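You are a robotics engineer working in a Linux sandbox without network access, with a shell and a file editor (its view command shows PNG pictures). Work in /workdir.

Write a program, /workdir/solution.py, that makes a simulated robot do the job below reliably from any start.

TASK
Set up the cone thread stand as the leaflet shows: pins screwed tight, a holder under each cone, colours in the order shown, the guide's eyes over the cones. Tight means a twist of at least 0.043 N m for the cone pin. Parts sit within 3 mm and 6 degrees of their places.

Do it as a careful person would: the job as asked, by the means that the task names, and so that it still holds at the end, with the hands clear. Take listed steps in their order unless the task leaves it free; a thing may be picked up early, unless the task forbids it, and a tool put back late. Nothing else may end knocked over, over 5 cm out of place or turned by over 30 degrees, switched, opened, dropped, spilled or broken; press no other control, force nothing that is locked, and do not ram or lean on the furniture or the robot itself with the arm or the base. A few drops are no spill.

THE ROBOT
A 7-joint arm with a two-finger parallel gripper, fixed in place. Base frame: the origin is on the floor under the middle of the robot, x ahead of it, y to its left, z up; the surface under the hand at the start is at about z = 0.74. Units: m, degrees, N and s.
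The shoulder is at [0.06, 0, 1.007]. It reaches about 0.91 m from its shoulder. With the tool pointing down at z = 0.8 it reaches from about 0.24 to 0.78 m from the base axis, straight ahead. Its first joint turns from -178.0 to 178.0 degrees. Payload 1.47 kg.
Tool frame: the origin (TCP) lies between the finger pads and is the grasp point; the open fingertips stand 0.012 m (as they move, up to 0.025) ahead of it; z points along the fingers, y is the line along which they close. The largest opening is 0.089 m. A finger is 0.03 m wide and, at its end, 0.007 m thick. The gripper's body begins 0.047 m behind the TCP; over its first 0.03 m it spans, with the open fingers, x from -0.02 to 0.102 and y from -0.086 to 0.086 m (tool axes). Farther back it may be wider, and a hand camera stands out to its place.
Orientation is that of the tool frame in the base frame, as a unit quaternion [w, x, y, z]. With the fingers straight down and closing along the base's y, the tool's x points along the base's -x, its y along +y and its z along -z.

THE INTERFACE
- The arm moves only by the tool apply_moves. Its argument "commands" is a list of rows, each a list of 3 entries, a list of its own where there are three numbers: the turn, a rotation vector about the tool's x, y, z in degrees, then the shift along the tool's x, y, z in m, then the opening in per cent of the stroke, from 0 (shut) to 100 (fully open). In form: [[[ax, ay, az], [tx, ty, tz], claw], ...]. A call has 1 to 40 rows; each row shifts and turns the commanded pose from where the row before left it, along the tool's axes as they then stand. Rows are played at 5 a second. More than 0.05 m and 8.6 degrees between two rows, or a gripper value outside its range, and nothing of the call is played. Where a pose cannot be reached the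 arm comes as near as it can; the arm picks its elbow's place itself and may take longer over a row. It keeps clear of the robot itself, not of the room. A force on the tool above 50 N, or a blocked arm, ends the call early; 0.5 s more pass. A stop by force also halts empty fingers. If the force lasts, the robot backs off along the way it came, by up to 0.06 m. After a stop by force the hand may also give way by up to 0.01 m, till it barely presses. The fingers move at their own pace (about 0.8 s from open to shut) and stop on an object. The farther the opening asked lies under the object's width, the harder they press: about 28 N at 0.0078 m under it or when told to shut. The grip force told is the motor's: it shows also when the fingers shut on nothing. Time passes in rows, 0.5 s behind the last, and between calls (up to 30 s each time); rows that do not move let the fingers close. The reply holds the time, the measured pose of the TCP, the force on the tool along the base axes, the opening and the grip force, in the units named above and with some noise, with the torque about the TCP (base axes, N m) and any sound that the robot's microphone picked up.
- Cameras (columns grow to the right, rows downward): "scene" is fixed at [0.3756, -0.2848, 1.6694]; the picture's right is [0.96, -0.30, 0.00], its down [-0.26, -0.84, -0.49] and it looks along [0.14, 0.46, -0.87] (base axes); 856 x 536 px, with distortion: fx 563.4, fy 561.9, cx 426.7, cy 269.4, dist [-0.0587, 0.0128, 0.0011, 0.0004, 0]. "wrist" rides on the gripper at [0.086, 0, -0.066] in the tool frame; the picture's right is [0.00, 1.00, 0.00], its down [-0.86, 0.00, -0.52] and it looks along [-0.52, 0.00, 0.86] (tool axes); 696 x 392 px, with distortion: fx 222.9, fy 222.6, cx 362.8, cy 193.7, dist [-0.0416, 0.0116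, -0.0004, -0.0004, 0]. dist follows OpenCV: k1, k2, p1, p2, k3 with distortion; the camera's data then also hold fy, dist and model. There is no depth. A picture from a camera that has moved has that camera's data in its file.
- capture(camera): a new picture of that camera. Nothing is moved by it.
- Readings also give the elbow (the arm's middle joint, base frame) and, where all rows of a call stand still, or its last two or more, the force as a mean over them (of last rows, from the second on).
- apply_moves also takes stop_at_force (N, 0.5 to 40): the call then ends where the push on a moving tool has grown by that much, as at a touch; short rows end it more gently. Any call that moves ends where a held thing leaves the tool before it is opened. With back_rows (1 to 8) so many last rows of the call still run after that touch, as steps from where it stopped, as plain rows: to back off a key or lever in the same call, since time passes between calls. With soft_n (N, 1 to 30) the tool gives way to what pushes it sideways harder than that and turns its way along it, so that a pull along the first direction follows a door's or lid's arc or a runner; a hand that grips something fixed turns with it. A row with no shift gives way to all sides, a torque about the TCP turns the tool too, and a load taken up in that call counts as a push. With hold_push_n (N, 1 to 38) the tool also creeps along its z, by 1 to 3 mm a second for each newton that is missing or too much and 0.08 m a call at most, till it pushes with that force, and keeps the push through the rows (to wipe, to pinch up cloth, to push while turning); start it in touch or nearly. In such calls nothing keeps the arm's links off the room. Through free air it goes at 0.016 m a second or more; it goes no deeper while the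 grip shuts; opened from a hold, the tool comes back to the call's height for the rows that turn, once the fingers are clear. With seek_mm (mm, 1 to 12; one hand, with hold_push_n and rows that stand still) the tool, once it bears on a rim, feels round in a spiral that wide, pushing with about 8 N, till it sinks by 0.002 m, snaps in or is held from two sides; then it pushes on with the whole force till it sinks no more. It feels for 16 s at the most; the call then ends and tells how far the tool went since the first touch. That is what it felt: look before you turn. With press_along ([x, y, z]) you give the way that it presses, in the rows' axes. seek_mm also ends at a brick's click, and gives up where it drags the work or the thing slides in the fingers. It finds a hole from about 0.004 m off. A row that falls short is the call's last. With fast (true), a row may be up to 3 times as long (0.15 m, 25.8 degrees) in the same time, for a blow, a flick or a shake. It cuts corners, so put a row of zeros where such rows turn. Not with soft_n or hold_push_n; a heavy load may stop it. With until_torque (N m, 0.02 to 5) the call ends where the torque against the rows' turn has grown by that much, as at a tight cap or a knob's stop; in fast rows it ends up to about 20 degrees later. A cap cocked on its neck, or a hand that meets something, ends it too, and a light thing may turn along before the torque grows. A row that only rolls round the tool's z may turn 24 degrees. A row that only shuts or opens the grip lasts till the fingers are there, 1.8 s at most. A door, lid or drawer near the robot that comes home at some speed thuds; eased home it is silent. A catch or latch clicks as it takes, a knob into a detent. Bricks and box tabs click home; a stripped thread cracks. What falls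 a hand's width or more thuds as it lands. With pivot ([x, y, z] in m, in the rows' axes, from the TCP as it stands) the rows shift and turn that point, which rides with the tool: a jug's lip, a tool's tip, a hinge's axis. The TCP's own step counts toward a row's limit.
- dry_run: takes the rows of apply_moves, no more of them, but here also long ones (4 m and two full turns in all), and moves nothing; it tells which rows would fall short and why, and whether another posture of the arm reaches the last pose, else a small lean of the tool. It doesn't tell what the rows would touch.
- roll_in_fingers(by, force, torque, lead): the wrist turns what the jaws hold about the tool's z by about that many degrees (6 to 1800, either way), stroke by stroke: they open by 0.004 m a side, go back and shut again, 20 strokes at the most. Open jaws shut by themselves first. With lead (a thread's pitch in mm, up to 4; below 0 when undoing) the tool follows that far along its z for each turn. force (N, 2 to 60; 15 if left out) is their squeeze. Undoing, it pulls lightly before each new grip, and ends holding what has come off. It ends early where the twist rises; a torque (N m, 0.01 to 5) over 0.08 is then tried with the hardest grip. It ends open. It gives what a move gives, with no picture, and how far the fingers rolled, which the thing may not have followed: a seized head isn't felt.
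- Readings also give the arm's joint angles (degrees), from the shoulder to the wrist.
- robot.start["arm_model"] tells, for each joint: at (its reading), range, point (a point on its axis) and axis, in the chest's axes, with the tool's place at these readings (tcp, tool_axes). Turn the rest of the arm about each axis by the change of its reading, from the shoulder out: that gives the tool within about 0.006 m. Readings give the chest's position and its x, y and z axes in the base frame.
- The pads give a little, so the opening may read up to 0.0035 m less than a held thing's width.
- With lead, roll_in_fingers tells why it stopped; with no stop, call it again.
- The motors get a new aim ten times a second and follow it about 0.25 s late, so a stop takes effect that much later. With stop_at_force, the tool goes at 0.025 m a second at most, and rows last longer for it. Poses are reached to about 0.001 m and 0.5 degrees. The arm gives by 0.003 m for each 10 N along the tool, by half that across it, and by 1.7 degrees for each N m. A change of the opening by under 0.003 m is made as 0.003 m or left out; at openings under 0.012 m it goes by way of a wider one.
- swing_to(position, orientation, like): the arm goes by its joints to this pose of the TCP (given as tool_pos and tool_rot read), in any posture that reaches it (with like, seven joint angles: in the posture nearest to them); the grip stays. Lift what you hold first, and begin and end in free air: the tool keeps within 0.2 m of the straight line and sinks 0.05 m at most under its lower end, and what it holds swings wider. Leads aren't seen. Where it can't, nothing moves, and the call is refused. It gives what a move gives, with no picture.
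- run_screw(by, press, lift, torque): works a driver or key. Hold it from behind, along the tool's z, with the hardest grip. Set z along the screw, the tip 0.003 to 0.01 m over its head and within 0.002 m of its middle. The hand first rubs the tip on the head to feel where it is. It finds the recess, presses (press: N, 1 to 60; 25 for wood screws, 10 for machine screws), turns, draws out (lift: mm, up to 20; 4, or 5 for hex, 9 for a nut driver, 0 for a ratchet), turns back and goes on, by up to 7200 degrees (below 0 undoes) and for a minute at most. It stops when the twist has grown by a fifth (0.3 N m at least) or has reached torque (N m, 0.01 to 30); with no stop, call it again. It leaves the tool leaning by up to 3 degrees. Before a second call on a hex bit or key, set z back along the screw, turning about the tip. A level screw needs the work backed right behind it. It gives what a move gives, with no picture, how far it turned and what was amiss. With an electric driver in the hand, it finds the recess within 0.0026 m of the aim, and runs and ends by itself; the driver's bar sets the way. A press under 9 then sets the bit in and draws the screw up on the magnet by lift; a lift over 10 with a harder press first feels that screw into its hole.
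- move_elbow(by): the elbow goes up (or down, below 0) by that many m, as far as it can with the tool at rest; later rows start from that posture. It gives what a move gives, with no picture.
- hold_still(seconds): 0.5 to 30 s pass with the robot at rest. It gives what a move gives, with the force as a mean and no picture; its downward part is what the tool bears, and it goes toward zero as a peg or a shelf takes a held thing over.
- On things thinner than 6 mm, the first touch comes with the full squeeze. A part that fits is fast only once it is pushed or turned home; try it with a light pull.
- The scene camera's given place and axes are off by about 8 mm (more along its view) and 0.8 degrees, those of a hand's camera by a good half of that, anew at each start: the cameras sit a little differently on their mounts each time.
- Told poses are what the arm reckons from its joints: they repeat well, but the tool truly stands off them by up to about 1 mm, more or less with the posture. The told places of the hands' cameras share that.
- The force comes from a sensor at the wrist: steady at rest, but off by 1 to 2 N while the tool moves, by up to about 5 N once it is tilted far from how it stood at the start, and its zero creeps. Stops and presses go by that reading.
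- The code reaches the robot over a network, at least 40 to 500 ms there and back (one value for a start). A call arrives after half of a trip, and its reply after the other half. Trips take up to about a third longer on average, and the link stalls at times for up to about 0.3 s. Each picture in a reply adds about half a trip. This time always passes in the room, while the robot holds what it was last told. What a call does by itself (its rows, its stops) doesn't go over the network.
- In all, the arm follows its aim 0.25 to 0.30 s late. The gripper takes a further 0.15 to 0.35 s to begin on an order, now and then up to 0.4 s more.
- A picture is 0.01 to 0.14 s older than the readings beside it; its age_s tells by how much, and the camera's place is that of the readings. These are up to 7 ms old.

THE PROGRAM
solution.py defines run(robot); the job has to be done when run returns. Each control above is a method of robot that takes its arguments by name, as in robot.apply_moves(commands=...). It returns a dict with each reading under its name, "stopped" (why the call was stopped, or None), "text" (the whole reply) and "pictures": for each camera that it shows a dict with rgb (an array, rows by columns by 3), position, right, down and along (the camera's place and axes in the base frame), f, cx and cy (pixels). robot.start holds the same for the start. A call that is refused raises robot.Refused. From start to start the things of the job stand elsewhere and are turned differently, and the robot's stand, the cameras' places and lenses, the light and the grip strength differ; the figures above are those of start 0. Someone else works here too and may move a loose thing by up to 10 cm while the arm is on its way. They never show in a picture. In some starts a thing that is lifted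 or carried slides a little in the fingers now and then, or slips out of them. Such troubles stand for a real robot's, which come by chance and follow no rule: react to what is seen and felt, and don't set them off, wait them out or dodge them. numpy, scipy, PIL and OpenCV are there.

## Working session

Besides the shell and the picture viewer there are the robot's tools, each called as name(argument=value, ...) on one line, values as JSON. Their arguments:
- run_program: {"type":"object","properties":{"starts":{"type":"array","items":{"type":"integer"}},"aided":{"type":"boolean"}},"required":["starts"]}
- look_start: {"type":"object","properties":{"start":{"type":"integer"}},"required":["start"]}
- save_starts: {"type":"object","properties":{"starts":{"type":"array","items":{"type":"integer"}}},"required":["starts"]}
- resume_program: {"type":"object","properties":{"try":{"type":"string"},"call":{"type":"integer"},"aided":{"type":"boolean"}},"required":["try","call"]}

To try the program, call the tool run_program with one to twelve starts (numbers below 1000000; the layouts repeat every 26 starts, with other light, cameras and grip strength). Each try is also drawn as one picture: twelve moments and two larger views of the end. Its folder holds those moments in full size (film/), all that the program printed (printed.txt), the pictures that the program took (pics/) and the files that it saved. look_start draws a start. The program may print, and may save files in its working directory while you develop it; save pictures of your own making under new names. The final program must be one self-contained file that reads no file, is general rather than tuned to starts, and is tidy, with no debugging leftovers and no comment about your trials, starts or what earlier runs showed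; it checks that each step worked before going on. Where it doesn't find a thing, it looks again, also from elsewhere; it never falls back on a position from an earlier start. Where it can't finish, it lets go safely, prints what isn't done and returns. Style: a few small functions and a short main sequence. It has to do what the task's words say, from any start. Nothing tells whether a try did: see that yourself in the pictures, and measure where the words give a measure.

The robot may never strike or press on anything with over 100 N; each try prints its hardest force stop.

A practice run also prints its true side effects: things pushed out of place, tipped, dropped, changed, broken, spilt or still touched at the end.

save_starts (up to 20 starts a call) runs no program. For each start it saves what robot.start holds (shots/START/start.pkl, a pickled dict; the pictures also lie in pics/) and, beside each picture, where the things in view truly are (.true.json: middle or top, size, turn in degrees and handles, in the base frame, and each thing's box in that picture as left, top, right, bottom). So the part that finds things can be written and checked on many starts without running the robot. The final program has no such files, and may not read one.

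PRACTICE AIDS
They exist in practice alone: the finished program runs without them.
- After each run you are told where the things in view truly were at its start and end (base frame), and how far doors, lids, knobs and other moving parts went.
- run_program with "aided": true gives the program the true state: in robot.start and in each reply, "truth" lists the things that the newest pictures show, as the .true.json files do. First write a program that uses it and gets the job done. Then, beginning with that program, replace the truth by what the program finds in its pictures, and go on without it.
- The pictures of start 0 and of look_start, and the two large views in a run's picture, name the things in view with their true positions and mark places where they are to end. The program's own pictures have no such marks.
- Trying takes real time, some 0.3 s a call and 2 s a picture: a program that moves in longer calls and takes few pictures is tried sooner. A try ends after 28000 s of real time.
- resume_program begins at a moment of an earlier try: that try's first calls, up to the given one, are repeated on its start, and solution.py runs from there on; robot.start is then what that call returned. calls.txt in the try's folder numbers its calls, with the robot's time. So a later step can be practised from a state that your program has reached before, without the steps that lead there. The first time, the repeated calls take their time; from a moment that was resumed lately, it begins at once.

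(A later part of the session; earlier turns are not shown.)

```bash
cd /workdir && cat src/p1_shapes.py src/p3_arm.py
```

```text
"""Sets up the cone thread stand in the leaflet's order: pins, holders, cones, mast, guide.

Parts are found by fitting their outlines to the hand camera's pictures, and seated by touch.
Poses are 4x4 matrices in the base frame; shapes are written in mm, all else in m and degrees.
"""
from dataclasses import dataclass, field, replace
from functools import lru_cache
from itertools import groupby, product

import cv2
import numpy as np
from numpy.linalg import inv, norm
from scipy.ndimage import maximum_filter1d
from scipy.spatial import ConvexHull, KDTree
from scipy.spatial.transform import Rotation

MM = 0.001
TABLE = 0.74
UP = np.array([0.0, 0.0, 1.0])


class Trouble(Exception):
    """A step did not work out."""


# ---------------------------------------------------------------- poses

def frame(position=(0, 0, 0), yaw=0.0, pitch=0.0, roll=0.0):
    pose = np.eye(4)
    pose[:3, :3] = Rotation.from_euler("ZXY", [yaw, roll, pitch], degrees=True).as_matrix()
    pose[:3, 3] = position
    return pose


def nudge(change):
    """The pose given by three shifts and a rotation vector in radians."""
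    pose = np.eye(4)
    pose[:3, :3] = cv2.Rodrigues(np.array(change[3:6], float))[0]
    pose[:3, 3] = change[:3]
    return pose


def apply(pose, points):
    return np.asarray(points) @ pose[:3, :3].T + pose[:3, 3]


def shifted(pose, by):
    return frame(by) @ pose


def bearing(vector):
    return np.degrees(np.arctan2(vector[1], vector[0]))


def wrap(angle):
    return (angle + 180) % 360 - 180


def unit(vectors):
    return vectors / (norm(vectors, axis=-1, keepdims=True) + 1e-12)


def close(a, b, distance, angle):
    return norm(a[:3, 3] - b[:3, 3]) < distance and np.trace(a[:3, :3].T @ b[:3, :3]) > 1 + 2 * np.cos(np.radians(angle))


def hand(position, heading, tilt=0.0, roll=0.0):
    """A tool pose: the camera lies towards heading, the fingers lean that way by tilt, their closing line by roll."""
    return frame(position, heading, -tilt, roll) @ np.diag([1.0, -1, -1, 1])


def heading_of(tool):
    return bearing(np.cross(UP, tool[:3, 1]))


def tilt_of(tool):
    return np.degrees(np.arctan2(tool[2, 0], -tool[2, 2]))


def roll_of(tool):
    return np.degrees(np.arcsin(-tool[2, 1]))


# ---------------------------------------------------------------- shapes

def along_edges(edges, step):
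    """Points about step apart on the edges, and the index of the edge that each lies on."""
    ends = np.cumsum(norm(edges[:, 1] - edges[:, 0], axis=1))
    at = np.arange(step / 2, ends[-1], step)
    index = np.searchsorted(ends, at)
    back = (ends[index] - at)[:, None] * unit(edges[index, 1] - edges[index, 0])
    return edges[index, 1] - back, index


class Solid:
    """A convex piece of a shape. A dark one is darker than what lies round it."""

    def __init__(self, corners, dark=False):
        self.corners, self.dark = np.array(corners, float) * MM, dark
        hull = ConvexHull(self.corners)
        self.planes = hull.equations
        self.faces = np.array([(a, b) for a, near in enumerate(hull.neighbors) for b in near if a < b])
        self.edges = self.corners[[np.intersect1d(*hull.simplices[pair]) for pair in self.faces]]

    def heights(self, points):
        return points @ self.planes[:, :3].T + self.planes[:, 3]

    def gap(self, points):
        """About how far the nearest of the points is, up to 0.05 m."""
        near = ((points > self.corners.min(0) - 0.05) & (points < self.corners.max(0) + 0.05)).all(1)
        return self.heights(points[near]).max(1).min(initial=0.05)

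    def outline(self, eye, step):
        """Points on the silhouette seen from eye, with their directions along it and outwards."""
        facing = self.heights(eye)[self.faces] > 0
        edges = self.edges[facing[:, 0] != facing[:, 1]]
        points, index = along_edges(edges, min(step, np.ptp(self.corners, axis=0).max() / 4))
        return points, unit(edges[index, 1] - edges[index, 0]), unit(points - self.corners.mean(0))

    def hides(self, eye, points, margin=0.0):
        """Whether the piece, grown by margin, lies between eye and each point."""
        near, far = self.heights(eye) - margin, self.heights(points) - margin
        cut = near / (near - far + 1e-15)
        enters, leaves = np.where(far < near, cut, 0).max(1), np.where(far > near, cut, 1).min(1)
        return np.maximum(enters, 0) < np.minimum(leaves, 1)


def turned(*rings, at=(0, 0), dark=False):
    """A round solid from (height, radius) pairs."""
    angles = np.radians(np.arange(0, 360, 12))
    return Solid([(at[0] + r * np.cos(a), at[1] + r * np.sin(a), z) for z, r in rings for a in angles], dark)


def boxy(*levels, dark=False):
    """A square-edged solid from (height, x range, y range) levels."""
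    return Solid([(x, y, z) for z, xs, ys in levels for x in xs for y in ys], dark)


def block(xs, ys, zs, dark=False):
    return boxy(*[(z, xs, ys) for z in zs], dark=dark)


def disc(z, radius, at=(0, 0), dark=False):
    return turned((z, radius), (z + 0.05, radius), at=at, dark=dark)


@dataclass(eq=False)
class Kind:
    """A kind of part, with its origin under its middle."""
    name: str
    solids: list
    marks: list = field(default_factory=list)       # its upper faces and the openings in them
    holds: dict = field(default_factory=dict)       # how far down on it the fingers may reach, and its width there
    symmetry: int = 15                              # it is the same after a turn by this; 15 stands for round

    def __post_init__(self):
        points = np.vstack([along_edges(solid.edges, 3 * MM)[0] for solid in self.solids])
        self.cloud = points[np.unique(np.round(points / (8 * MM)), axis=0, return_index=True)[1]]
        self.height = max(solid.corners[:, 2].max() for solid in self.solids)
        self.square = self.symmetry > 15


HOLES = [(-80, -19), (0, -19), (80, -19)]           # on the base, left to right with the socket behind
SOCKET = (0, 41)
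RACK_PINS = [(-70, 0), (-25, 0), (20, 0)]
RACK_MAST = (70, 0)

BASE = Kind("base", [block((-125, 125), (-61, 61), (3.4, 18), True), block((-13.5, 13.5), (27.5, 54.5), (18, 48))],
            [disc(18, 3.3, at, True) for at in HOLES] + [block((-6.3, 6.3), (34.7, 47.3), (48, 48.05), True)],
            symmetry=360)
SLAB = Kind("base", BASE.solids[:1], symmetry=180)
RACK = Kind("rack", [block((-95, 100), (-25, 25), (0, 27.5), True)], symmetry=360)
PIN = Kind("pin", [turned((9, 5), (78.5, 5), (81.5, 3.1)), turned((0, 3), (9, 3))], [disc(81.5, 3.1)],
           {46: 10, 28: 10, 64: 10, 10: 10})
HOLDER = Kind("holder", [turned((4, 20.4), (34.2, 15.2)), turned((0, 26), (4, 26))],
              [disc(34.2, 5.1, dark=True), disc(34.2, 15.2), disc(-0.1, 5.1, dark=True)], {11: 39})
CONE = Kind("cone", [turned((5, 25), (10, 28), (86.5, 20.6), (91, 16)), turned((0, 23), (99.5, 14.8))],
            [disc(99.5, 11.9, dark=True)], {58: 45.5, 35: 51, 15: 55})
MAST = Kind("mast", [block((-5.9, 5.9), (-5.9, 5.9), (0, 180))], [block((-5.9, 5.9), (-5.9, 5.9), (180, 180.05))],
            {145: 12, 110: 12, 75: 12, 40: 12, 5: 12}, symmetry=90)
FULL_RACK = Kind("rack", RACK.solids + [turned((25, 5), (82.5, 5), (85.5, 3.1), at=at) for at in RACK_PINS]
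                 + [block((64.1, 75.9), (-5.9, 5.9), (25, 184))], symmetry=360)
GUIDE = Kind("guide", [block((-13, 13), (-13, 13), (0, 26), True), block((-80, 80), (-1.8, 1.8), (0.2, 3.8))]
             + [block((x - 1.8, x + 1.8), (-53, 0), (0.2, 3.8)) for x in (-80, 0, 80)]
             + [turned((0, 7), (4, 7), at=(x, -60)) for x in (-80, 0, 80)],
             holds={7: 26}, symmetry=360)
SEATS = {PIN: (15, 3), HOLDER: (18, 72), CONE: (22, 68), MAST: (18, 30), GUIDE: (178, 20)}  # foot's height, depth


@dataclass(eq=False)
class Part:
    kind: Kind
    pose: np.ndarray
    colour: str = ""
    carrier: object = None                          # the rack or the base, if the part stands in one
    seats: list = field(default_factory=list)       # its places in these
    lost: bool = False                              # whether pose is only where it was last known to be
    seen: float = 0.0                               # the share of it that was in view
    score: float = 0.0                              # how well it matched there

    def __str__(self):
        return f"{self.colour} {self.kind.name}".strip()

    @property
    def position(self):
        return self.pose[:3, 3]

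    @property
    def middle(self):
        return apply(self.pose, UP * self.kind.height / 2)

    @property
    def plumb(self):
        return self.pose[2, 2] > np.cos(np.radians(5))

    @property
    def cloud(self):
        return apply(self.pose, self.kind.cloud)


@dataclass(eq=False)
class Place:
    """Where a part may go: poses that are as good as each other, on a carrier or on the table, and the seat's depth."""
    poses: list
    carrier: Part = None
    depth: float = 0.012

    @property
    def goals(self):
        return [self.carrier.pose @ pose if self.carrier else pose for pose in self.poses]

    @property
    def hover(self):
        """How far over the place a part is held to be looked at."""
        return self.depth + 0.018


def seat_in(carrier, at, kind):
    level, depth = SEATS[kind] if carrier.kind is BASE else (4, 23.5)
    return Place([frame(np.array([*at, level]) * MM, yaw) for yaw in range(0, 360, kind.symmetry)], carrier, depth * MM)


def support(points, parts):
    """How high the table, or the base or the rack on it, is under each of the points."""
    level = np.full(points.shape[:-1], TABLE)
    for part in parts:
        if part.kind in (BASE, RACK):
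            slab, local = part.kind.solids[0].corners, (points - part.position) @ part.pose[:3, :3]
            level[((local > slab.min(0)) & (local < slab.max(0)))[..., :2].all(-1)] = TABLE + slab[:, 2].max()
    return level


def finger_reach(opening):
    """How far the fingertips stand ahead of the TCP."""
    return 0.055 * np.sqrt(1 - (opening / 0.11 - 0.148) ** 2) - 0.0295


@lru_cache(maxsize=None)
def hand_solids(opening_mm):
    """The gripper and its camera in the tool frame; the camera's own pieces come last."""
    half, tip = opening_mm / 2, finger_reach(opening_mm * MM) / MM
    solids = [boxy((-47, (-20, 20), (-50, 50)), (-100, (-31, 31), (-57, 57)), (-150, (-40, 40), (-48, 48)),
                   (-250, (-42, 42), (-42, 42))), block((-57, -28), (-22, 22), (-128, -76))]
    for side in (-1, 1):
        y = side * (half + np.array([0, 7, 13, 24]))
        knuckle = side * np.array([35, 62 + 0.27 * opening_mm])
        solids += [boxy((tip, (-15, 15), y[:2]), (tip - 20, (-15, 15), y[[0, 2]]), (tip - 52, (-15, 15), y[[0, 2]])),
                   boxy((tip - 36, (-13, 13), y[[1, 3]]), (tip - 55, (-13, 13), y[[0, 3]]),
                        (-62, (-13, 13), knuckle), (-90, (-13, 13), knuckle))]
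    return solids + [boxy((-92, (72, 104), (-18, 18)), (-54, (72, 104), (-18, 18))),
                     boxy((-125, (25, 45), (-6, 6)), (-80, (72, 90), (-6, 6)))]


# ---------------------------------------------------------------- reach and clearance

SHOULDER = np.array([0.06, 0.0, 1.007])
UPPER_ARM, FOREARM, WRIST_OFFSET, HAND_LENGTH = 0.2977, 0.3512, 0.076, 0.247
FOREARM_KINK = np.radians(12.75)
STROKE = 0.089
PAD = 0.010                                         # from the fingertips to the middle of the grip
PIN_WIDTH, PITCH = 0.010, 0.001                     # the pins' width and the pitch of their thread
CLUTTER = 0.08                                      # how high other things may stand round the parts
CRUISE = TABLE + 0.13                               # the empty hand stays above the standing cones
ALOFT = TABLE + 0.29                                # above the leaflet


def azimuth(position):
    return bearing(position - SHOULDER)


def posture(tool):
    """For the arm with its elbow up: spare reach, elbow, wrist, the last joint's turn and the wrist's bend."""
    axis = tool[:3, 2]
    neck = tool[:3, 3] - HAND_LENGTH * axis
    forearm = outward = neck - SHOULDER
    for _ in range(4):
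        side = unit(forearm - (forearm @ axis) * axis)
        sense = np.sign(side @ outward)
        wrist = neck - WRIST_OFFSET * sense * side
        span, line = norm(wrist - SHOULDER), unit(wrist - SHOULDER)
        above = unit(UP - line[2] * line)
        bend = np.arccos(min(1.0, (FOREARM ** 2 + span ** 2 - UPPER_ARM ** 2) / (2 * FOREARM * span)))
        forearm = np.cos(bend + FOREARM_KINK) * line - np.sin(bend + FOREARM_KINK) * above
    elbow = wrist - FOREARM * (np.cos(bend) * line - np.sin(bend) * above)
    return (UPPER_ARM + FOREARM - span, elbow, wrist, bearing(sense * side @ tool[:3, :2]),
            sense * np.degrees(np.arccos(np.clip(forearm @ axis, -1, 1))))


def spare_reach(tool):
    spare, _, wrist, turn, _ = posture(tool)
    return min(spare, norm((wrist - SHOULDER)[:2]) - 0.15) if abs(turn) < 155 else -1.0


def within_reach(tool):
    """The pose, drawn towards the robot as far as is needed."""
    inward = unit((SHOULDER - tool[:3, 3]) * [1, 1, 0])
    for _ in range(8):
        tool = shifted(tool, inward * max(0.0, 0.015 - posture(tool)[0]))
    return tool


def link_gap(points, a, b):
    share = np.clip((points - a) @ (b - a) / norm(b - a) ** 2, 0, 1)
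    return norm(points - a - share[:, None] * (b - a), axis=1).min()


def corners(tool, solids):
    return apply(tool, np.vstack([solid.corners for solid in solids]))


def lowest_point(tool, opening, load=None):
    lowest = corners(tool, hand_solids(round(opening / MM)))[:, 2].min()
    return min(lowest, apply(tool, load.cloud)[:, 2].min()) if load else lowest


def arc(start, goal, step):
    """Poses a step apart from start to goal: round the shoulder, little tilted and within the last joint's range."""
    def polar(tool):
        around = azimuth(tool[:3, 3])
        return np.array([around, norm(tool[:2, 3] - SHOULDER[:2]), tool[2, 3],
                         wrap(heading_of(tool) - around), tilt_of(tool), roll_of(tool)])

    keys, poses = np.array([polar(start)] * 2 + [polar(goal)] * 2), [start]
    if abs(keys[1, 3] - keys[2, 3]) > 20:
        keys[1:3, 4:] = keys[1:3, 4:].clip([-15, 0], [30, 0])
    for a, b in zip(keys, keys[1:]):
        change = b - a
        length = norm([np.radians(change[0]) * max(a[1], b[1]), change[1], change[2]])
        count = int(max(length / step, norm([change[0] + change[3], *change[4:]]) / 7.5) + 0.95)
        for around, radius, z, turn, *lean in np.linspace(a, b, count + 1)[1:]:
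            poses.append(hand([*(SHOULDER[:2] + radius * frame(yaw=around)[:2, 0]), z], around + turn, *lean))
    return poses


class Room:
    """What the arm keeps off: the parts, and whatever may stand beyond the table that is known to be bare."""

    def __init__(self, parts, bare, mishaps=()):
        self.parts, self.bounds, self.mishaps, self.strains = parts, ConvexHull(bare).equations, mishaps, {}
        self.cloud = np.vstack([np.zeros((1, 3))] + [part.cloud for part in parts])
        self.floor = KDTree(self.cloud[:, :2])

    def beyond(self, points):
        return (points[:, :2] @ self.bounds[:, :2].T + self.bounds[:, 2]).max(1)

    def headroom(self, points):
        return (points[:, 2] - support(points, self.parts) - (2 * self.beyond(points) - 0.06).clip(0, CLUTTER)).min()

    def clearance(self, tool, opening, load=None, above=0.0):
        """The least gap from hand, arm and load (a part posed in the tool frame) to what stands higher than above."""
        elbow, wrist = posture(tool)[1:3]
        neck, solids = tool[:3, 3] - HAND_LENGTH * tool[:3, 2], hand_solids(round(opening / MM))
        gaps = [self.headroom(corners(tool, solids[:2] + solids[-2:])), self.headroom(wrist[None]) - 0.055]
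        cloud = self.cloud[(self.cloud[:, 2] > above) & (norm(self.cloud - tool[:3, 3], axis=1) < 0.45)]
        if len(cloud):
            gaps += [link_gap(cloud, neck, wrist) - 0.06, link_gap(cloud, wrist, elbow) - 0.075]
        bodies = [(tool, solid) for solid in solids]
        if load:
            gaps.append(self.headroom(apply(tool, load.cloud)))
            bodies += [(tool @ load.pose, solid) for solid in load.kind.solids]
        return min(gaps + [solid.gap(apply(inv(pose), cloud)) for pose, solid in bodies])

    def strain(self, tool, rise, opening):
        """How awkward it is to come straight down to the pose from rise above it; infinite where it can't be done."""
        key = *np.round(tool[:3].ravel(), 3), rise, opening
        if key not in self.strains:
            spare, gap = min(spare_reach(tool), spare_reach(shifted(tool, UP * rise))), 0.04
            points = corners(tool, hand_solids(round(opening / MM)))
            free = spare > 0.004 and (points[:, 2] - support(points, self.parts)).min() > 0.001
            for height in (0, 0.025, 0.05, 0.08, 0.12):
                pose = shifted(tool, UP * height)
                if free and gap > 0.003:
                    pose = pose if height < rise else within_reach(pose)
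                    gap = min(gap, self.clearance(pose, opening, above=points[:, 2].min()))
            turn, bend = posture(tool)[3:]          # a nearly straight wrist may flip over
            cost = 0.012 / spare + 0.02 / gap + (turn / 150) ** 2 + np.clip(8 - bend / 3, 0, 6)
            cost += 3 * sum(close(tool, pose, 0.1, 10) for pose in self.mishaps)
            self.strains[key] = cost if free and gap > 0.003 else np.inf
        return self.strains[key]

    def route(self, start, goal, opening, load=None):
        """A way from start to goal: over the parts for the empty hand, low and round them with a load."""
        floor, gap, step = (TABLE + 0.03, 0.02, 0.025) if load else (CRUISE, 0.03, 0.04)

        def lifted(pose):
            rise = floor - lowest_point(pose, opening, load)
            pose = shifted(pose, UP * (rise if load else max(rise, 0.0)))
            while pose[2, 3] < TABLE + 0.4 and self.clearance(within_reach(pose), opening, load) < gap:
                pose = shifted(pose, UP * 0.015)
            return pose

        def risk(way):
            places = np.array([pose[:3, 3] for pose in way])
            length = norm(np.diff(places[:, :2], axis=0), axis=1).sum()
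            return (places[:, 2] + 2 * (self.beyond(places) + 0.04).clip(0)).mean() + 0.1 * length

        straight = arc(start, goal, step)
        places = np.array([pose[:3, 3] for pose in straight])
        shares = norm((places - places[0])[:, :2], axis=1) / (norm((places[-1] - places[0])[:2]) + 1e-9)
        asides = np.sin(np.pi * shares)[:, None] * np.cross(UP, places[-1] - places[0])
        way = min(([lifted(shifted(pose, bulge * aside)) for pose, aside in zip(straight, asides)]
                   for bulge in ((0, -0.15, 0.15, -0.3, 0.3) if load else (0,))), key=risk)
        heights = maximum_filter1d([pose[2, 3] for pose in way], 3)
        return [within_reach(shifted(pose, UP * (height - pose[2, 3]))) for pose, height in zip(way, heights)] + [goal]


# ---------------------------------------------------------------- the arm

class Arm:
    """The robot, moved by absolute poses."""

    def __init__(self, robot):
        self.robot, self.state, self.claw = robot, robot.start, 100.0

    @property
    def tool(self):
        pose = frame(self.state["tool_pos"])
        pose[:3, :3] = Rotation.from_quat(np.roll(self.state["tool_rot"], -1)).as_matrix()
        return pose

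    @property
    def opening(self):
        return self.state["grip_width"]

    def still(self, count=1):
        return [[[0, 0, 0], [0, 0, 0], self.claw]] * count

    def play(self, rows, **options):
        """Plays the rows; returns why they were stopped, if so."""
        for first in range(0, len(rows), 40):
            self.state = self.robot.apply_moves(commands=rows[first:first + 40], **options)
            if self.state["stopped"]:
                return self.state["stopped"]
        return None

    def rows(self, poses, step=0.045, turn_step=8.4):
        rows, aim = [], self.tool
        for pose in poses:
            turn = Rotation.from_matrix(aim[:3, :3].T @ pose[:3, :3]).as_rotvec()
            shift = pose[:3, 3] - aim[:3, 3]
            count = int(max(norm(shift) / step, np.degrees(norm(turn)) / turn_step)) + 1
            for _ in range(count):
                change = np.r_[shift @ aim[:3, :3], turn] / count
                rows.append([np.degrees(change[3:]).tolist(), change[:3].tolist(), self.claw])
                aim = aim @ nudge(change)
        return rows

    def follow(self, poses, step=0.045, **options):
        """Goes through the poses and comes to rest; returns why it was stopped, if so."""
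        return self.play(self.rows(poses, step) + self.still(2), **options)

    def can_follow(self, poses):
        sample = poses[::-1][::len(poses) // 41 + 1][::-1]
        return not self.robot.dry_run(commands=self.rows(sample, 1, 180)).get("would fall short")

    def press(self, count, **options):
        """Pushes gently down for so many rows."""
        self.play(self.still(count), hold_push_n=8, press_along=(-UP @ self.tool[:3, :3]).tolist(), **options)

    def wind(self, angle, tilt):
        """Turns clockwise about the plumb line through the pads, following the pins' thread."""
        count = int(np.ceil(abs(angle) / (8 if tilt else 20)))
        down, pads = -UP @ hand((0, 0, 0), 0, tilt)[:3, :3], UP * (finger_reach(PIN_WIDTH) - PAD)
        turn = np.round(down * angle / count, 6)
        shift = pads - Rotation.from_rotvec(turn, degrees=True).apply(pads) + turn / 360 * PITCH
        self.play([[turn.tolist(), shift.tolist(), self.claw]] * count + self.still(2))

    def twist(self, about):
        """The torque against a clockwise turn about the plumb line through a point."""
        return self.state["moment"][2] - np.cross(about - self.tool[:3, 3], self.state["ft_force"])[2]

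    def grip(self, opening):
        self.claw = 100 * opening / STROKE
        self.play(self.still())

    @property
    def flipped(self):
        return abs(self.state["joint angles"][4]) > 90 and abs(tilt_of(self.tool)) < 20

    def raise_elbow(self):
        if norm(self.state["elbow"] - posture(self.tool)[1]) > 0.04:
            self.state = self.robot.move_elbow(by=0.1)

    def swing(self, tool):
        """Goes to the pose by the joints, into the posture with the elbow up."""
        around = azimuth(tool[:3, 3])
        like = [around, 10, 0, 100, 0, 75, -wrap(heading_of(tool) - around)]
        turn = np.roll(Rotation.from_matrix(tool[:3, :3]).as_quat(), 1)
        self.state = self.robot.swing_to(position=tool[:3, 3].tolist(), orientation=turn.tolist(), like=like)
        self.play(self.still(2))
```

```bash
cd /workdir && cat src/p2_vision.py; cat sm.sh lg.sh build.sh; cat dev/hook.py
```

```text
# ---------------------------------------------------------------- pictures

COLOURS = ["cream", "purple", "orange"]             # the leaflet's order
TONES = {           # ranges of lightness (the table's is 1), of red over blue, and of both over green
    "teal": [(0.22, 0.72), (-0.5, -0.08), (-0.14, 0.02)],
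    "brown": [(0.25, 0.72), (0.1, 0.7), (0.02, 0.16)],
    "grey": [(0.55, 1.2), (-0.35, -0.03), (-0.04, 0.07)],
    "slate": [(0.1, 0.62), (-0.45, 0.08), (-0.05, 0.08)],
    "dark": [(0, 0.55), (-2, 2), (-2, 2)],
    "cream": [(0.45, 1.15), (0.11, 0.5), (-0.1, 0.025)],
    "purple": [(0.1, 0.7), (-0.8, -0.05), (0.25, 0.9)],
    "orange": [(0.15, 0.8), (0.85, 1.9), (0.0, 0.35)],
}


def tone_maps(rgb):
    red, green, blue = np.moveaxis(cv2.GaussianBlur(rgb, None, 0.6), 2, 0)
    light = (red + green + blue) / 3
    traits = light, (red - blue) / (light + 0.05), ((red + blue) / 2 - green) / (light + 0.05)
    maps = {tone: np.all([(low <= trait) & (trait <= high) for trait, (low, high) in zip(traits, ranges)], axis=0)
            for tone, ranges in TONES.items()}
    maps["thread"] = np.any([maps[colour] for colour in COLOURS], axis=0)
    maps["edge"] = cv2.morphologyEx(light, cv2.MORPH_GRADIENT, np.ones((5, 5))) > 0.1
    maps["shine"] = cv2.morphologyEx(light, cv2.MORPH_TOPHAT, np.ones((9, 9))) > 0.15
    table = cv2.medianBlur(np.uint8(np.where(light > 0.7, light, 1).clip(0, 1.5) * 160), 61) / 160
    on_base = cv2.morphologyEx(np.uint8(maps["teal"]), cv2.MORPH_CLOSE, np.ones((25, 25))) > 0
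    maps["odd"] = ((abs(light - table) > 0.12) | on_base) & ~maps["teal"] & ~maps["brown"]
    return {**maps, **{"not " + tone: ~found for tone, found in maps.items()}}


class View:
    """A picture of the hand camera; mount corrects the camera's told place."""

    def __init__(self, picture, tool, opening, mount):
        self.tool, self.opening, self.mount = tool, opening, mount
        self.told = frame(picture["position"])
        self.told[:3, :3] = Rotation.from_matrix(np.c_[picture["right"], picture["down"], picture["along"]]).as_matrix()
        self.focal, self.centre = np.array([picture["f"], picture["fy"]]), np.array([picture["cx"], picture["cy"]])
        self.dist = picture["dist"]
        rgb = picture["rgb"].astype(np.float32)
        light = rgb.min(2)
        self.rgb = rgb / np.median(rgb[light > 0.7 * np.percentile(light, 97)], axis=0)
        self.tones = {tone: np.pad(found, 1) for tone, found in tone_maps(self.rgb).items()}

    @property
    def pose(self):
        return self.told @ self.mount

    @property
    def eye(self):
        return self.pose[:3, 3]

    def project(self, points):
        local = apply(inv(self.pose), points)
        x, y = np.moveaxis(local[..., :2] / np.maximum(local[..., 2:], 1e-3), -1, 0)
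        k1, k2, p1, p2, k3 = self.dist
        r = np.minimum(x * x + y * y, 9)
        return np.stack([x * k + 2 * p1 * x * y + p2 * (r + 2 * x * x),
                         y * k + 2 * p2 * x * y + p1 * (r + 2 * y * y)], -1) * self.focal + self.centre

    def sample(self, pixels, image=None):
        image = self.rgb if image is None else image
        return cv2.remap(image, pixels.astype(np.float32), None, cv2.INTER_CUBIC, borderMode=cv2.BORDER_REPLICATE)

    def read(self, chart, points):
        """What a chart of the picture, with a border of one pixel, holds where the points lie."""
        pixels = np.clip(self.project(points) + 1.5, 0, np.array(chart.shape[::-1]) - 1).astype(int)
        return chart[pixels[..., 1], pixels[..., 0]]

    def shares(self, tone, points, places, yaw):
        """For each place, the share of the points (mm from it, turned by yaw) that show the tone."""
        return self.read(self.tones[tone], places[:, None] + apply(frame(yaw=yaw), points) * MM).mean(1)

    def evidence(self, tone, parts):
        """A chart that is 1 where the tone shows, -1 where it doesn't, and 0 where one of the parts is."""
        chart = np.pad(np.where(self.tones[tone][1:-1, 1:-1], 1, -1), 1).astype(np.float32)
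        for part in parts:
            for solid in part.kind.solids + part.kind.marks:
                hull = cv2.convexHull(np.int32(self.project(apply(part.pose, solid.corners)) + 1.5))
                cv2.polylines(chart, [hull], True, 0, 5)
                if solid not in SLAB.solids + RACK.solids:
                    cv2.fillConvexPoly(chart, hull, 0)
        return cv2.GaussianBlur(chart, None, 0.8)

    def points_on(self, pixels, heights):
        """The points at these heights that the pixels show."""
        rays = cv2.undistortPoints((pixels - self.centre) / self.focal, np.eye(3), np.array(self.dist, float))[:, 0]
        rays = np.c_[rays, np.ones(len(rays))] @ self.pose[:3, :3].T
        return self.eye + rays * ((heights - self.eye[2]) / np.minimum(rays[:, 2], -0.1))[:, None]

    def sees(self, points, parts=(), margin=1.5 * MM):
        """Whether each point is in the picture, and hidden neither by the hand nor by the parts."""
        pixels = self.project(points)
        seen = ((pixels > 3) & (pixels < np.array(self.rgb.shape[1::-1]) - 4)).all(1)
        screens = [(self.tool, hand_solids(round(self.opening / MM))[:-2])]
        for pose, solids in screens + [(part.pose, part.kind.solids) for part in parts]:
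            eye, local = apply(inv(pose), self.eye), apply(inv(pose), points)
            for solid in solids:
                seen[seen] = ~solid.hides(eye, local[seen], margin)
        return seen


# ---------------------------------------------------------------- fitting outlines

def outline(view, part, others):
    """The part's visible outline: points and directions on the part, normals in the picture, and which are dark."""
    kind, eye, found = part.kind, apply(inv(part.pose), view.eye), []
    for solid in kind.solids + kind.marks:
        points, along, outward = solid.outline(eye, 2.5 * norm(eye - solid.corners.mean(0)) / view.focal[0])
        free = np.ones(len(points), bool)
        for other in kind.solids:
            if other is not solid:
                free &= ~other.hides(eye, points, -0.2 * MM)
        found.append(np.c_[points, along, outward, np.full(len(points), solid.dark)][free])
    found = np.vstack(found)
    found = found[view.sees(apply(part.pose, found[:, :3]), others)]
    pixels, ahead, beside = (view.project(apply(part.pose, found[:, :3] + 0.1 * MM * way))
                             for way in (0, found[:, 3:6], found[:, 6:9]))
    normals = unit((ahead - pixels)[:, ::-1] * [1, -1])
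    normals *= np.sign(((beside - pixels) * normals).sum(1))[:, None]
    return found[:, :3], pixels, normals, found[:, 9] > 0


def match_edges(view, part, others, reach):
    """For each visible outline point, the clearest edge within reach pixels across it, and its contrast."""
    points, pixels, normals, dark = outline(view, part, others)
    if not len(points):
        return points, pixels, normals, np.zeros(0), dark
    steps = np.arange(-reach - 1, reach + 1.1, 0.5)
    profile = view.sample(pixels[:, None] + steps[:, None] * normals[:, None])
    rise = (profile[:, 2:] - profile[:, :-2]) / np.sqrt(0.1 + profile.mean((1, 2), keepdims=True))
    slope = np.where(dark[:, None], rise.mean(2), norm(rise, axis=2) / np.sqrt(3))
    before, at, after = slope[:, :-2], slope[:, 1:-1], slope[:, 2:]
    peaks = np.where((at >= before) & (at > after), at, 0)
    best = np.arange(len(points)), (peaks / (1 + (steps[2:-2] / reach) ** 2)).argmax(1)
    offset = steps[2:-2][best[1]] + np.clip(0.25 * (before - after) / (before - 2 * at + after - 1e-9), -0.3, 0.3)[best]
    return points, pixels + offset[:, None] * normals, normals, peaks[best], dark


def misfit(view, pose, edges):
    points, pixels, normals = edges[:3]
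    return ((view.project(apply(pose, points)) - pixels) * normals).sum(1)


def agreement(view, part, others=()):
    """The share of the part's visible outline that lies on an edge running its way."""
    _, pixels, normals, contrast, dark = edges = match_edges(view, part, others, 3)
    if not len(pixels):
        return 0.0
    ways = np.stack([normals, -normals, normals[:, ::-1] * [1, -1], normals[:, ::-1] * [-1, 1]], 1)
    tones = view.sample(pixels[:, None] + 0.7 * ways)
    across, along = norm(tones[:, ::2] - tones[:, 1::2], axis=2).T
    on_edge = (abs(misfit(view, part.pose, edges)) < 1.2) & (contrast > 0.03) & (along < 0.45 * across)
    shares = [on_edge[group].sum() / (group.sum() + 2) for group in (dark, ~dark) if group.sum() > 3]
    return np.prod(shares) ** (1 / len(shares)) if shares else 0.0


def adjust(place, spread, views, parts, others=(), reaches=(8, 5, 3, 2, 2)):
    """Finds the numbers, expected within spread of zero, for which place(numbers) lays the parts on their edges."""
    numbers, spread = np.zeros(len(spread)), np.array(spread)
    for reach in reaches:
        place(numbers * spread)
        matches = [(view, part, match_edges(view, part, [p for p in (*parts, *others) if p is not part], reach))
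                   for view in views for part in parts]
        trust = np.minimum(np.concatenate([edges[3] for *_, edges in matches]) / 0.08, 1) ** 2

        def misfits(trial):
            place(trial * spread)
            return np.concatenate([misfit(view, part.pose, edges) for view, part, edges in matches])

        now = misfits(numbers)
        slopes = np.transpose([(misfits(numbers + 0.01 * way) - now) / 0.01 for way in np.eye(len(spread))])
        step = np.zeros(len(spread))
        for tolerance in np.geomspace(reach, reach / 5, 6):
            weighted = slopes.T * trust / (1 + ((now + slopes @ step) / tolerance) ** 2)
            step = -np.linalg.solve(weighted @ slopes + np.eye(len(spread)), weighted @ now + numbers)
        numbers += step
    place(numbers * spread)
    return numbers * spread


def refine(views, part, spread, others=(), axes=None, **options):
    """The part, moved onto its edges by shifts and turns about axes of the size of spread (mm and degrees)."""
    part, start = replace(part), part.pose
    axes = frame(part.position) if axes is None else axes

    def place(change):
        part.pose = axes @ nudge(change) @ inv(axes) @ start

    adjust(place, np.r_[np.multiply(spread[:3], MM), np.radians(spread[3:])], views, [part], others, **options)
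    return part


# ---------------------------------------------------------------- finding parts

def ring(radius, z, count=12):
    return [(radius * np.cos(a), radius * np.sin(a), z) for a in np.arange(count) * 2 * np.pi / count]


def border(x, y, z):
    return [(u * x, v * y, z) for u in (-1, -0.5, 0, 0.5, 1) for v in (-1, 0, 1) if max(abs(u), abs(v)) == 1]


CLEAR = 0.38                                        # the agreement above which a part counts as seen
WIRES = [(x, y, 3) for x in (-80, 0, 80) for y in (-60, -35)] + [(x, 0, 3) for x in (-75, -45, 45, 75)]
LOOKS = {           # steps of place (mm) and yaw; then tones, the points that should show them, and what share must
    "base": (6, 6, [("teal", [(0, 0, 18), (30, 0, 18), (-30, 0, 18)], 0.6), ("teal", border(115, 51, 18), 0.7),
                  ("not teal", border(140, 77, 10), 0.7)]),
    "rack": (5, 6, [("brown", border(45, 16, 25), 0.5), ("brown", border(86, 16, 25), 0.6),
                       ("not brown", border(112, 45, 12), 0.7), ("not dark", border(112, 45, 12), 0.5)]),
    "holder": (2.5, 360, [("dark", [(0, 0, 34)], 1), ("grey", ring(10.5, 34), 0.8), ("dark", ring(2, 34, 4), 0.5)]),
    "cone": (3, 360, [("thread", ring(23, 14, 6), 0.3), ("not thread", ring(7, 99), 0.7), ("edge", ring(12, 99), 0.7),
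                    ("dark", ring(6, 99), 0), ("thread", ring(23, 14), 0.3), ("not thread", ring(45, 10), 0.4)]),
    "guide": (3, 3, [("slate", ring(8, 26, 6), 0.8), ("not dark", ring(36, 10), 0.6), ("edge", WIRES, 0.7),
                   ("not edge", [(x, y, 0) for x in (-40, 40) for y in (-30, -60, 25)], 0.5)]),
}


def guesses(view, kind):
    """Poses on the table, likeliest first, at which the picture has the kind's tones."""
    step, turn, probes = LOOKS[kind.name]
    side = np.arange(-0.5, 0.5, step * MM)
    places = np.stack(np.meshgrid(side + view.eye[0], side + view.eye[1], TABLE), -1).reshape(-1, 3)
    places = places[view.shares(*probes[0][:2], places, 0) >= probes[0][2]]
    found = []
    for yaw in range(0, 360, turn):
        left, score = places, np.zeros(len(places))
        for tone, points, needed in probes[1:]:
            share = view.shares(tone, points, left, yaw)
            left, score = left[share >= needed], (score + share)[share >= needed]
        found += [(-s, *place, yaw) for s, place in zip(score, left)]
    found = np.array(sorted(found)).reshape(-1, 5)
    poses = []
    while len(found) and len(poses) < 8:
        near = (norm(found[:, 1:3] - found[0, 1:3], axis=1) < 0.02) & (abs(wrap(found[:, 4] - found[0, 4])) < 30)
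        best = found[near & (found[:, 0] == found[0, 0])]
        poses.append(frame(best[:, 1:4].mean(0), found[0, 4] + wrap(best[:, 4] - found[0, 4]).mean()))
        found = found[~near]
    return poses


def sighted(view, part, others=(), slack=5):
    """The part as it stands in the picture within about slack mm of where it was thought to be, and how clearly."""
    part = refine([view], part, (slack, slack, 0, 0, 0, 0.8 * slack * part.kind.square), others)
    part.seen = view.sees(part.cloud, others).mean()
    part.score = agreement(view, part, others)
    return part


def locate(kind, views, others=()):
    """The parts of this kind that stand on the table, the clearest first."""
    found = [sighted(view, Part(kind, pose), slack=8) for view in views for pose in guesses(view, kind)]
    found = sorted((part for part in found if part.score > CLEAR), key=lambda part: -part.score * part.seen)
    backed = []
    for part in distinct(found, 0.008, 8)[:10]:
        again = [sighted(view, part, others) for view in views]
        backing = [(other.score - CLEAR) * other.seen for other in again]
        best = again[np.argmax(backing)]
        best.score = max(backing) + sum(backing)
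        if kind is CONE:
            best.colour = max(COLOURS, key=lambda tone: sum(
                view.shares(tone, ring(23, 14) + ring(20, 50), best.position[None], 0) for view in views))
        backed += [best] * int(best.score > 0.05)
    return distinct(sorted(backed, key=lambda part: -part.score), 0.04, 180)


def distinct(parts, apart, turn):
    """The parts without those that lie within apart (m) and turn (degrees) of an earlier one."""
    kept = []
    for part in parts:
        if all(norm(part.middle - other.middle) > apart or (part.kind.square and not close(part.pose, other.pose, 1, turn))
               for other in kept):
            kept.append(part)
    return kept


def spine(*heights):
    return [(0, 0, z) for z in heights]


def flanks(*rings):
    return [(0, side * radius, z) for z, radius in rings for side in (-1, 1)]


def taper(foot, top, count, out=0):
    """Points on both flanks from one (height, radius) to another, moved out by so many mm."""
    return flanks(*np.linspace(foot, top, count) + [0, out])


SURE, FAINT = 0.45, 0.28                            # the scores above which a lost part is, or may be, found
LEAST = {PIN: 0.7, MAST: 1.1, HOLDER: 0.2, CONE: 0.6, GUIDE: 0.6}       # tone scores worth a closer look
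EYES = [(x + dx, y - 60, 2) for x in (-80, 0, 80) for dx, y, _ in ring(5, 0, 3)]
BODIES = {          # tones, the points that show them while the part's x faces the camera, and their weight
    PIN: [("shine", spine(*range(12, 80, 6)), 1), ("not shine", taper((20, 8), (70, 8), 3) + spine(4, 86), 0.5),
          ("edge", spine(0, 3), 0.2), ("not edge", spine(-8, 90), 0.2)],
    MAST: [("odd", spine(*range(5, 180, 14)), 0.6), ("edge", taper((5, 7), (175, 7), 8), 0.6),
           ("not edge", taper((15, 17), (165, 17), 4), 0.4), ("not odd", spine(-7, -14, 187, 194), 0.3)],
    HOLDER: [("grey", ring(22, 2, 6) + ring(12, 31, 6), 0.8),
             ("edge", taper((2, 26), (3, 26), 1) + taper((15, 18.5), (33, 15.4), 3), 0.5),
             ("not grey", taper((2, 32), (34, 21), 3) + ring(22, -8, 4) + ring(12, 42, 4), 0.6), ("dark", spine(0, 34), 0.3)],
    CONE: [("{}", taper((14, 28), (82, 21), 4, -5) + spine(14, 48), 1.1),
           ("not {}", taper((14, 28), (82, 21), 4, 4) + ring(24, -2, 4) + ring(16, 100, 4), 0.8)],
    GUIDE: [("slate", ring(9, 6, 6) + ring(9, 21, 6), 0.5), ("not slate", ring(28, 13, 6), 0.3), ("edge", WIRES + EYES, 0.6),
            ("not edge", [(x, y, 2) for x in (-100, -40, 40, 100) for y in (-30, -60, 25)], 0.5)],
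}


def tumbles(part, views, others, doubt):
    """The part at rest in the poses, likeliest first, in which it has its tones in all the pictures."""
    kind, random, count = part.kind, np.random.default_rng(0), 20000
    charts = [[view.evidence(tone.format(part.colour), others) for tone, *_ in BODIES[kind]] for view in views]
    middle = UP * kind.height / 2
    probes, rim = [np.array(points) * MM - middle for _, points, _ in BODIES[kind]], random.choice(kind.cloud, 60) - middle

    def settled(places, turns):
        points = places[:, None] + rim @ turns.inv().as_matrix()
        return places + UP * (support(points, others) - points[..., 2]).max(1)[:, None]

    def merits(places, turns):
        total, axes = -doubt(places) - 2 * (places[:, 2] - support(places, others)), turns.inv().as_matrix()
        total += 0.5 * (kind is MAST) * axes[:, 2, 2] ** 4     # it shows less of its tones where it stands
        for view, shown in zip(views, charts):
            if kind is not GUIDE:
                axes[:, 1] = unit(np.cross(axes[:, 2], view.eye - places))
                axes[:, 0] = np.cross(axes[:, 1], axes[:, 2])
            for chart, points, (*_, weight) in zip(shown, probes, BODIES[kind]):
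                total += weight / len(views) * view.read(chart, places[:, None] + points @ axes).mean(1)
        return total

    places = np.vstack([view.points_on(random.choice(np.argwhere(shown[0].T > 0.5 * shown[0].max()) - 1.0, count),
                                       TABLE + 0.15 * random.random(count) ** 2) for view, shown in zip(views, charts)])
    odds = np.exp(4 * np.mean([view.read(shown[0], places) for view, shown in zip(views, charts)], 0) - 8 * doubt(places))
    turns = Rotation.from_euler("ZYZ", random.normal(0, [9, 0.1, 9], (count, 3))
                                + random.integers(0, 3, (count, 1)) * [0, np.pi / 2, 0])
    places = settled(random.choice(places, count, p=odds / odds.sum()) - turns.apply(random.choice(probes[0], count)), turns)
    scores = merits(places, turns)
    for kept, spread in ((2000, 8), (1000, 6), (500, 5), (300, 4), (200, 3), (200, 2), (200, 1)):
        best = np.argsort(-scores)[:kept]
        places, turns, scores = places[best], turns[best], scores[best]
        for _ in range(8):
            jolts = random.normal(0, spread * MM, (2, kept, 3))
            turned_to = Rotation.from_rotvec(jolts[1] / abs(probes[0]).max()) * turns
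            moved_to = settled(places + jolts[0], turned_to)
            gains = (merits(moved_to, turned_to) - scores).clip(0)
            places[gains > 0], turns[gains > 0], scores = moved_to[gains > 0], turned_to[gains > 0], scores + gains
    changes = np.c_[places - turns.apply(middle), turns.as_rotvec()]
    return [replace(part, pose=nudge(changes[index]), score=scores[index]) for index in np.argsort(-scores)]


def attitudes(rough):
    """The poses from which to fit a part whose tones give its place well, but less so how it is turned."""
    kind, middle = rough.kind, frame(rough.middle)
    if kind in (HOLDER, CONE):
        turns = [(0, 0), (0, 180)] + [(yaw, 100) for yaw in range(0, 360, 45)]
        return [rough.pose] + [middle @ frame((0, 0, 0), *turn) @ frame(-UP * kind.height / 2) for turn in turns]
    return [rough.pose @ frame(yaw=turn) for turn in {PIN: (), MAST: (0, 30, 60), GUIDE: (0,)}[kind]]


def locate_fallen(part, views, others, doubt):
    """The lost part in its likeliest pose, however it lies or stands, with a score that doubt(places) lowers."""
    kind, roughs = part.kind, [rough for rough in tumbles(part, views, others, doubt) if rough.score > LEAST[part.kind]]
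    roughs = distinct(roughs, 0.02, 20 if kind is GUIDE else 180)[:3]
    found = [replace(rough, score=0.4 * rough.score) for rough in roughs if kind is PIN]    # its outline is faint
    below = frame([*part.position[:2], support(part.position[None], others)[0]], bearing(part.pose[:3, 0]))
    for pose in [below] + [seat.goals[0] for seat in part.seats] + [pose for rough in roughs for pose in attitudes(rough)]:
        fit = replace(part, pose=pose)
        fit = refine(views, fit, (6, 6, 6, 8, 8, 8), others, frame(fit.middle))
        shares = np.array([view.sees(fit.cloud, others).mean() for view in views])
        fit.score = shares @ [agreement(view, fit, others) for view in views] / max(shares.sum(), 1.5)
        fit.score -= 0.2 * doubt(fit.middle[None])[0] + 20 * max(0.0, TABLE - 0.003 - fit.cloud[:, 2].min())
        found.append(fit)
    best = squared(max(found, key=lambda fit: fit.score), part.position)
    gap = (best.cloud[:, 2] - support(best.cloud, others)).min()
    return best if best.plumb or abs(gap) > 0.005 else replace(best, pose=shifted(best.pose, -UP * gap))


def squared(part, foot):
    """The part, plumb or flat where it nearly is; a shaft is rolled so that its y is level, its foot nearest to foot."""
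    kind, axis = part.kind, part.pose[:3, 2]
    if kind is MAST and axis @ (part.middle - foot + 0.1 * UP) < 0:
        axis = -axis
    lean = np.degrees(np.arccos(np.clip(axis[2], -1, 1)))
    if lean < 5:
        turn = frame(yaw=bearing(part.pose[:3, 0]))
    elif kind is GUIDE:
        return part
    else:
        turn = frame((0, 0, 0), bearing(axis), 90 if kind is PIN and abs(lean - 90) < 8 else lean)
    return replace(part, pose=frame(part.middle) @ turn @ frame(-UP * kind.height / 2))


def calibrate(views, base, others, reaches):
    """The correction of the camera's told place with which the base lies on its edges in all pictures."""
    start, mount = base.pose, views[-1].mount

    def place(change):
        base.pose = start @ nudge([*change[6:8], 0, 0, 0, change[8]])
        for view in views:
            view.mount = mount @ nudge(change)

    adjust(place, [6 * MM] * 3 + [0.015] * 3 + [15 * MM, 15 * MM, 0.03], views, [base], others, reaches)
    return views[-1].mount
#!/bin/sh
# sm.sh run : only the notable lines of a log
/workdir/lg.sh $1 0 9999 260 | awk '/ fit /{printf "\n%s %s %s%s:",$1,$2,$4,$5} /!!|untangle|put_aside| search /{printf "\n    %s\n",substr($0,1,170)} /-> \[.grip/{printf " %s",$4 $5 $6 $7 $8 $9} /-> -?[0-9.]+$/{printf " L%s",$4} /seek_mm/{printf "s"} /soft_n/{printf "p"} /-> (True|False)/{printf " %s%s",$4,$5}' | sed "s/\['grip//g; s/',//g"; echo
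#!/bin/sh
# lg.sh run fromcall tocall : compact log
sed -E 's/\{"joints allow[^}]*\}//; s/stopped in row ([0-9]+): the force on the tool changed.*/FORCE@\1/; s/stopped in row ([0-9]+): the torque grew.*/TORQUE@\1/; s/ +/ /g; s/stop_at_force/saf/; s/until_torque/ut/; s/ up0//; s/\. apply/./' /workdir/runs/$1/log.txt | awk -v a=$2 -v b=$3 '{n=substr($2,2)+0; if($2 !~ /^#/) n=l; l=n; if(n>=a&&n<=b) print}' | cut -c1-${4:-190}
#!/bin/sh
# build.sh [extra files]: concatenates the sources (and dev extras) into solution.py
cd /workdir && cat src/p1_shapes.py src/p2_vision.py src/p3_arm.py src/p4_task.py "$@" > solution.py && python3 -m py_compile solution.py && wc -l solution.py


# DEV HOOKS
import pickle as _pk, time as _tm, traceback as _tb
np.set_printoptions(precision=1,suppress=True,linewidth=250)
_L=open('log.txt','w');_looks=[];_S={'d':0,'b':None,'n':0,'ags':[]}
def _log(*a):
    b=_S['b'];print(f"{b.arm.state['t'] if b else 0:6.1f} #{_S['n']}"+' '*_S['d'],*a,file=_L);_L.flush()
def _ps(p): return f"{p[:3,3]*1e3} h{heading_of(p):.1f} t{tilt_of(p):.1f}"+(f' r{roll_of(p):.0f}' if abs(p[2,1])>.05 else '')
def _pt(p): return f"{p.colour}{p.kind.name}{p.position*1e3} y{bearing(p.pose[:3,0]):.1f} up{np.degrees(np.arccos(np.clip(p.pose[2,2],-1,1))):.0f}"+(' LOST' if p.lost else '')
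def _f(a):
    if isinstance(a,Part):return _pt(a)
    if isinstance(a,Place):return 'nowhere' if not a.poses else f"place{a.goals[0][:3,3]*1e3}{'' if a.carrier else ' table up%.0f y%.0f'%(np.degrees(np.arccos(np.clip(a.poses[0][2,2],-1,1))),bearing(np.cross(a.poses[0][:3,1],UP)))}"
    if isinstance(a,Grip):return f"grip(turn{a.turn:.0f} t{a.tilt} L{a.level*1e3:.0f} o{a.opening*1e3:.0f} s{a.skew} c{a.cost:.1f})"
    if isinstance(a,np.ndarray):return _ps(a) if a.shape==(4,4) else str(a*1e3) if a.shape==(3,) else '.'
    return a.name if isinstance(a,Kind) else f'{a:.3f}' if isinstance(a,float) else str(a) if isinstance(a,(int,str,tuple,bool,np.bool_,np.integer)) else '.'
def _pl(P): return [(p.kind.name,p.pose.copy(),p.colour,p.carrier and p.carrier.kind.name) for p in P]
class _R:
    def __init__(s,r): s.r=r;s.start=r.start;s.Refused=r.Refused
    def __getattr__(s,n):
        def call(**k):
            try:a=getattr(s.r,n)(**k)
            except s.Refused as e:
                _log('!! REFUSED',n,str(e)[:200]);raise
            _S['n']+=1
            if n=='dry_run' and a.get('would fall short'):_log('!! DRY',a['text'][:230])
            if n=='capture':
                b=_S['b'];_looks.append(dict(n=_S['n'],tool=b.arm.tool,opening=b.arm.opening,mount=b.mount,truth=a.get('truth'),load=b.load and (b.load.kind.name,b.load.pose.copy()),parts=_pl(b.parts),lost=[p.lost for p in b.parts],bare=b.bare.copy(),camera=k['camera']))
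                _pk.dump(_looks,open('looks.pkl','wb'))
            elif 'tool_pos' in a:
                p=frame(a['tool_pos']);p[:3,:3]=Rotation.from_quat(np.roll(a['tool_rot'],-1)).as_matrix()
                o={q:v for q,v in k.items() if q in('stop_at_force','seek_mm','until_torque','by','soft_n')}
                ex={q:v for q,v in a.items() if q not in s.start and q not in('pictures','truth','text') and 'mean' not in q and 'joints allow' not in q}
                _log('  .',n[:5],len(k.get('commands',[])),o or '',_ps(p),'F',np.array(a['ft_force']),f"M{a['moment'][2]:.3f} w{a['grip_width']*1e3:.1f} g{a['finger_force']:.0f} J"+','.join('%.0f'%j for j in a['joint angles'])+f" e{norm(a['elbow']-posture(p)[1])*1e3:.0f}",a['stopped'] or '',ex or '')
            return a
        return call
def _wrap(owner,name):
    f=owner[name] if isinstance(owner,dict) else getattr(owner,name)
    def g(*a,**k):
        if name=='search':_S.setdefault('tr',[]).append((_S['n'],'search '+a[1].kind.name))
        _log(name,*[_f(x) for x in a if not isinstance(x,(Bench,View,Room))]);_S['d']+=1;t=_tm.process_time()
        try:
            b=_S['b'];l0=b.load and b.load.pose.copy();P0=[(p.pose.copy(),p.lost) for p in b.parts]
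            r=f(*a,**k)
            if name in('check_load',):
                w=b.arm.tool@b.load.pose;w0=b.arm.tool@l0
                _log('-> load moved',(w[:3,3]-w0[:3,3])*1e3,f'lean {np.degrees(np.arccos(min(1,w[2,2]))):.1f} y{b.load.position[1]*1e3:.1f}',_S['ags'][-10:],[(t['centre'],t['foot_top_z'],t['tilt']) for t in _looks[-1]['truth'] or [] if norm(np.array(t['centre'][:2])-apply(w,UP*b.load.kind.height/2)[:2])<.04 and b.load.kind.name in t['name'].split()[-1] and abs(t['centre'][2]-apply(w,UP*b.load.kind.height/2)[2])<.03],'est mid',apply(w,UP*b.load.kind.height/2)*1e3)
            elif name=='stroke':_log('->',(r*100).round())
            elif name=='lower':_log(f'-> {r*1e3:.1f}')
            elif name=='survey':_log('-> mount',b.mount[:3,3]*1e3,'; '.join(_pt(p) for p in b.parts))
            elif name=='review':_log('->',[_pt(p)+f' by {norm(p.position-q[:3,3])*1e3:.0f}' for p,(q,l) in zip(b.parts,P0) if not p.carrier and (l!=p.lost or norm(p.position-q[:3,3])>.003)],f'cpu{_tm.process_time()-t:.1f}')
            elif name=='sits':_log('->',r,_S['ag'],_pt(_S['ref']))
            elif name=='confirm':_log('->',_pt(a[1]),_S.get('ag'))
            elif name in('scan','locate_fallen'):_log('->',_pt(r),f'score {r.score:.2f} mid',r.middle*1e3,[(t['centre'],t['tilt']) for t in _looks[-1]['truth'] or [] if r.kind.name in t['name'].split()[-1] and norm(t['centre']-r.middle)<.1],f'cpu{_tm.process_time()-t:.1f}')
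            elif name=='search':_log('->',_pt(a[1]),a[1].carrier)
            elif r is not None:_log('->',_f(r) if not isinstance(r,(list,tuple)) else [_f(x) for x in r][:4],f'cpu{_tm.process_time()-t:.1f}')
            return r
        except Trouble as e:
            if not getattr(e,'shown',0):_log('!! TROUBLE',e,_S.get('ag'));e.shown=1;_S.setdefault('tr',[]).append((_S['n'],str(e)))
            raise
        finally:_S['d']-=1
    owner.__setitem__(name,g) if isinstance(owner,dict) else setattr(owner,name,g)
for _c in (Bench,Fitter):
  for _n in list(vars(_c)):
    if _n[0]!='_' and callable(getattr(_c,_n)) and _n not in('others','room','look','update','travel','go','advance','lift','effort','pinch','circle'):_wrap(_c,_n)
for _n in('next_leg','best_stroke'):_wrap(globals(),_n)
_ag=agreement
def agreement(*a):
    r=_ag(*a);_S['ag']=round(float(r),2);_S['ref']=a[1];_S['ags']=_S['ags'][-20:]+[_S['ag']];return r
_init=Bench.__init__
def _i(s,r): _init(s,r);_S['b']=s
Bench.__init__=_i
_run=run
def run(robot):
    t=_tm.process_time()
    try:_run(_R(robot))
    except Exception as e:
        _log(_tb.format_exc() if not isinstance(e,Trouble) else 'END '+repr(e));print('EXC',repr(e)[:100]);robot.hold_still(seconds=2);_S['b'].look()
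    print('cpu',round(_tm.process_time()-t),'troubles',_S.get('tr',[]))
```

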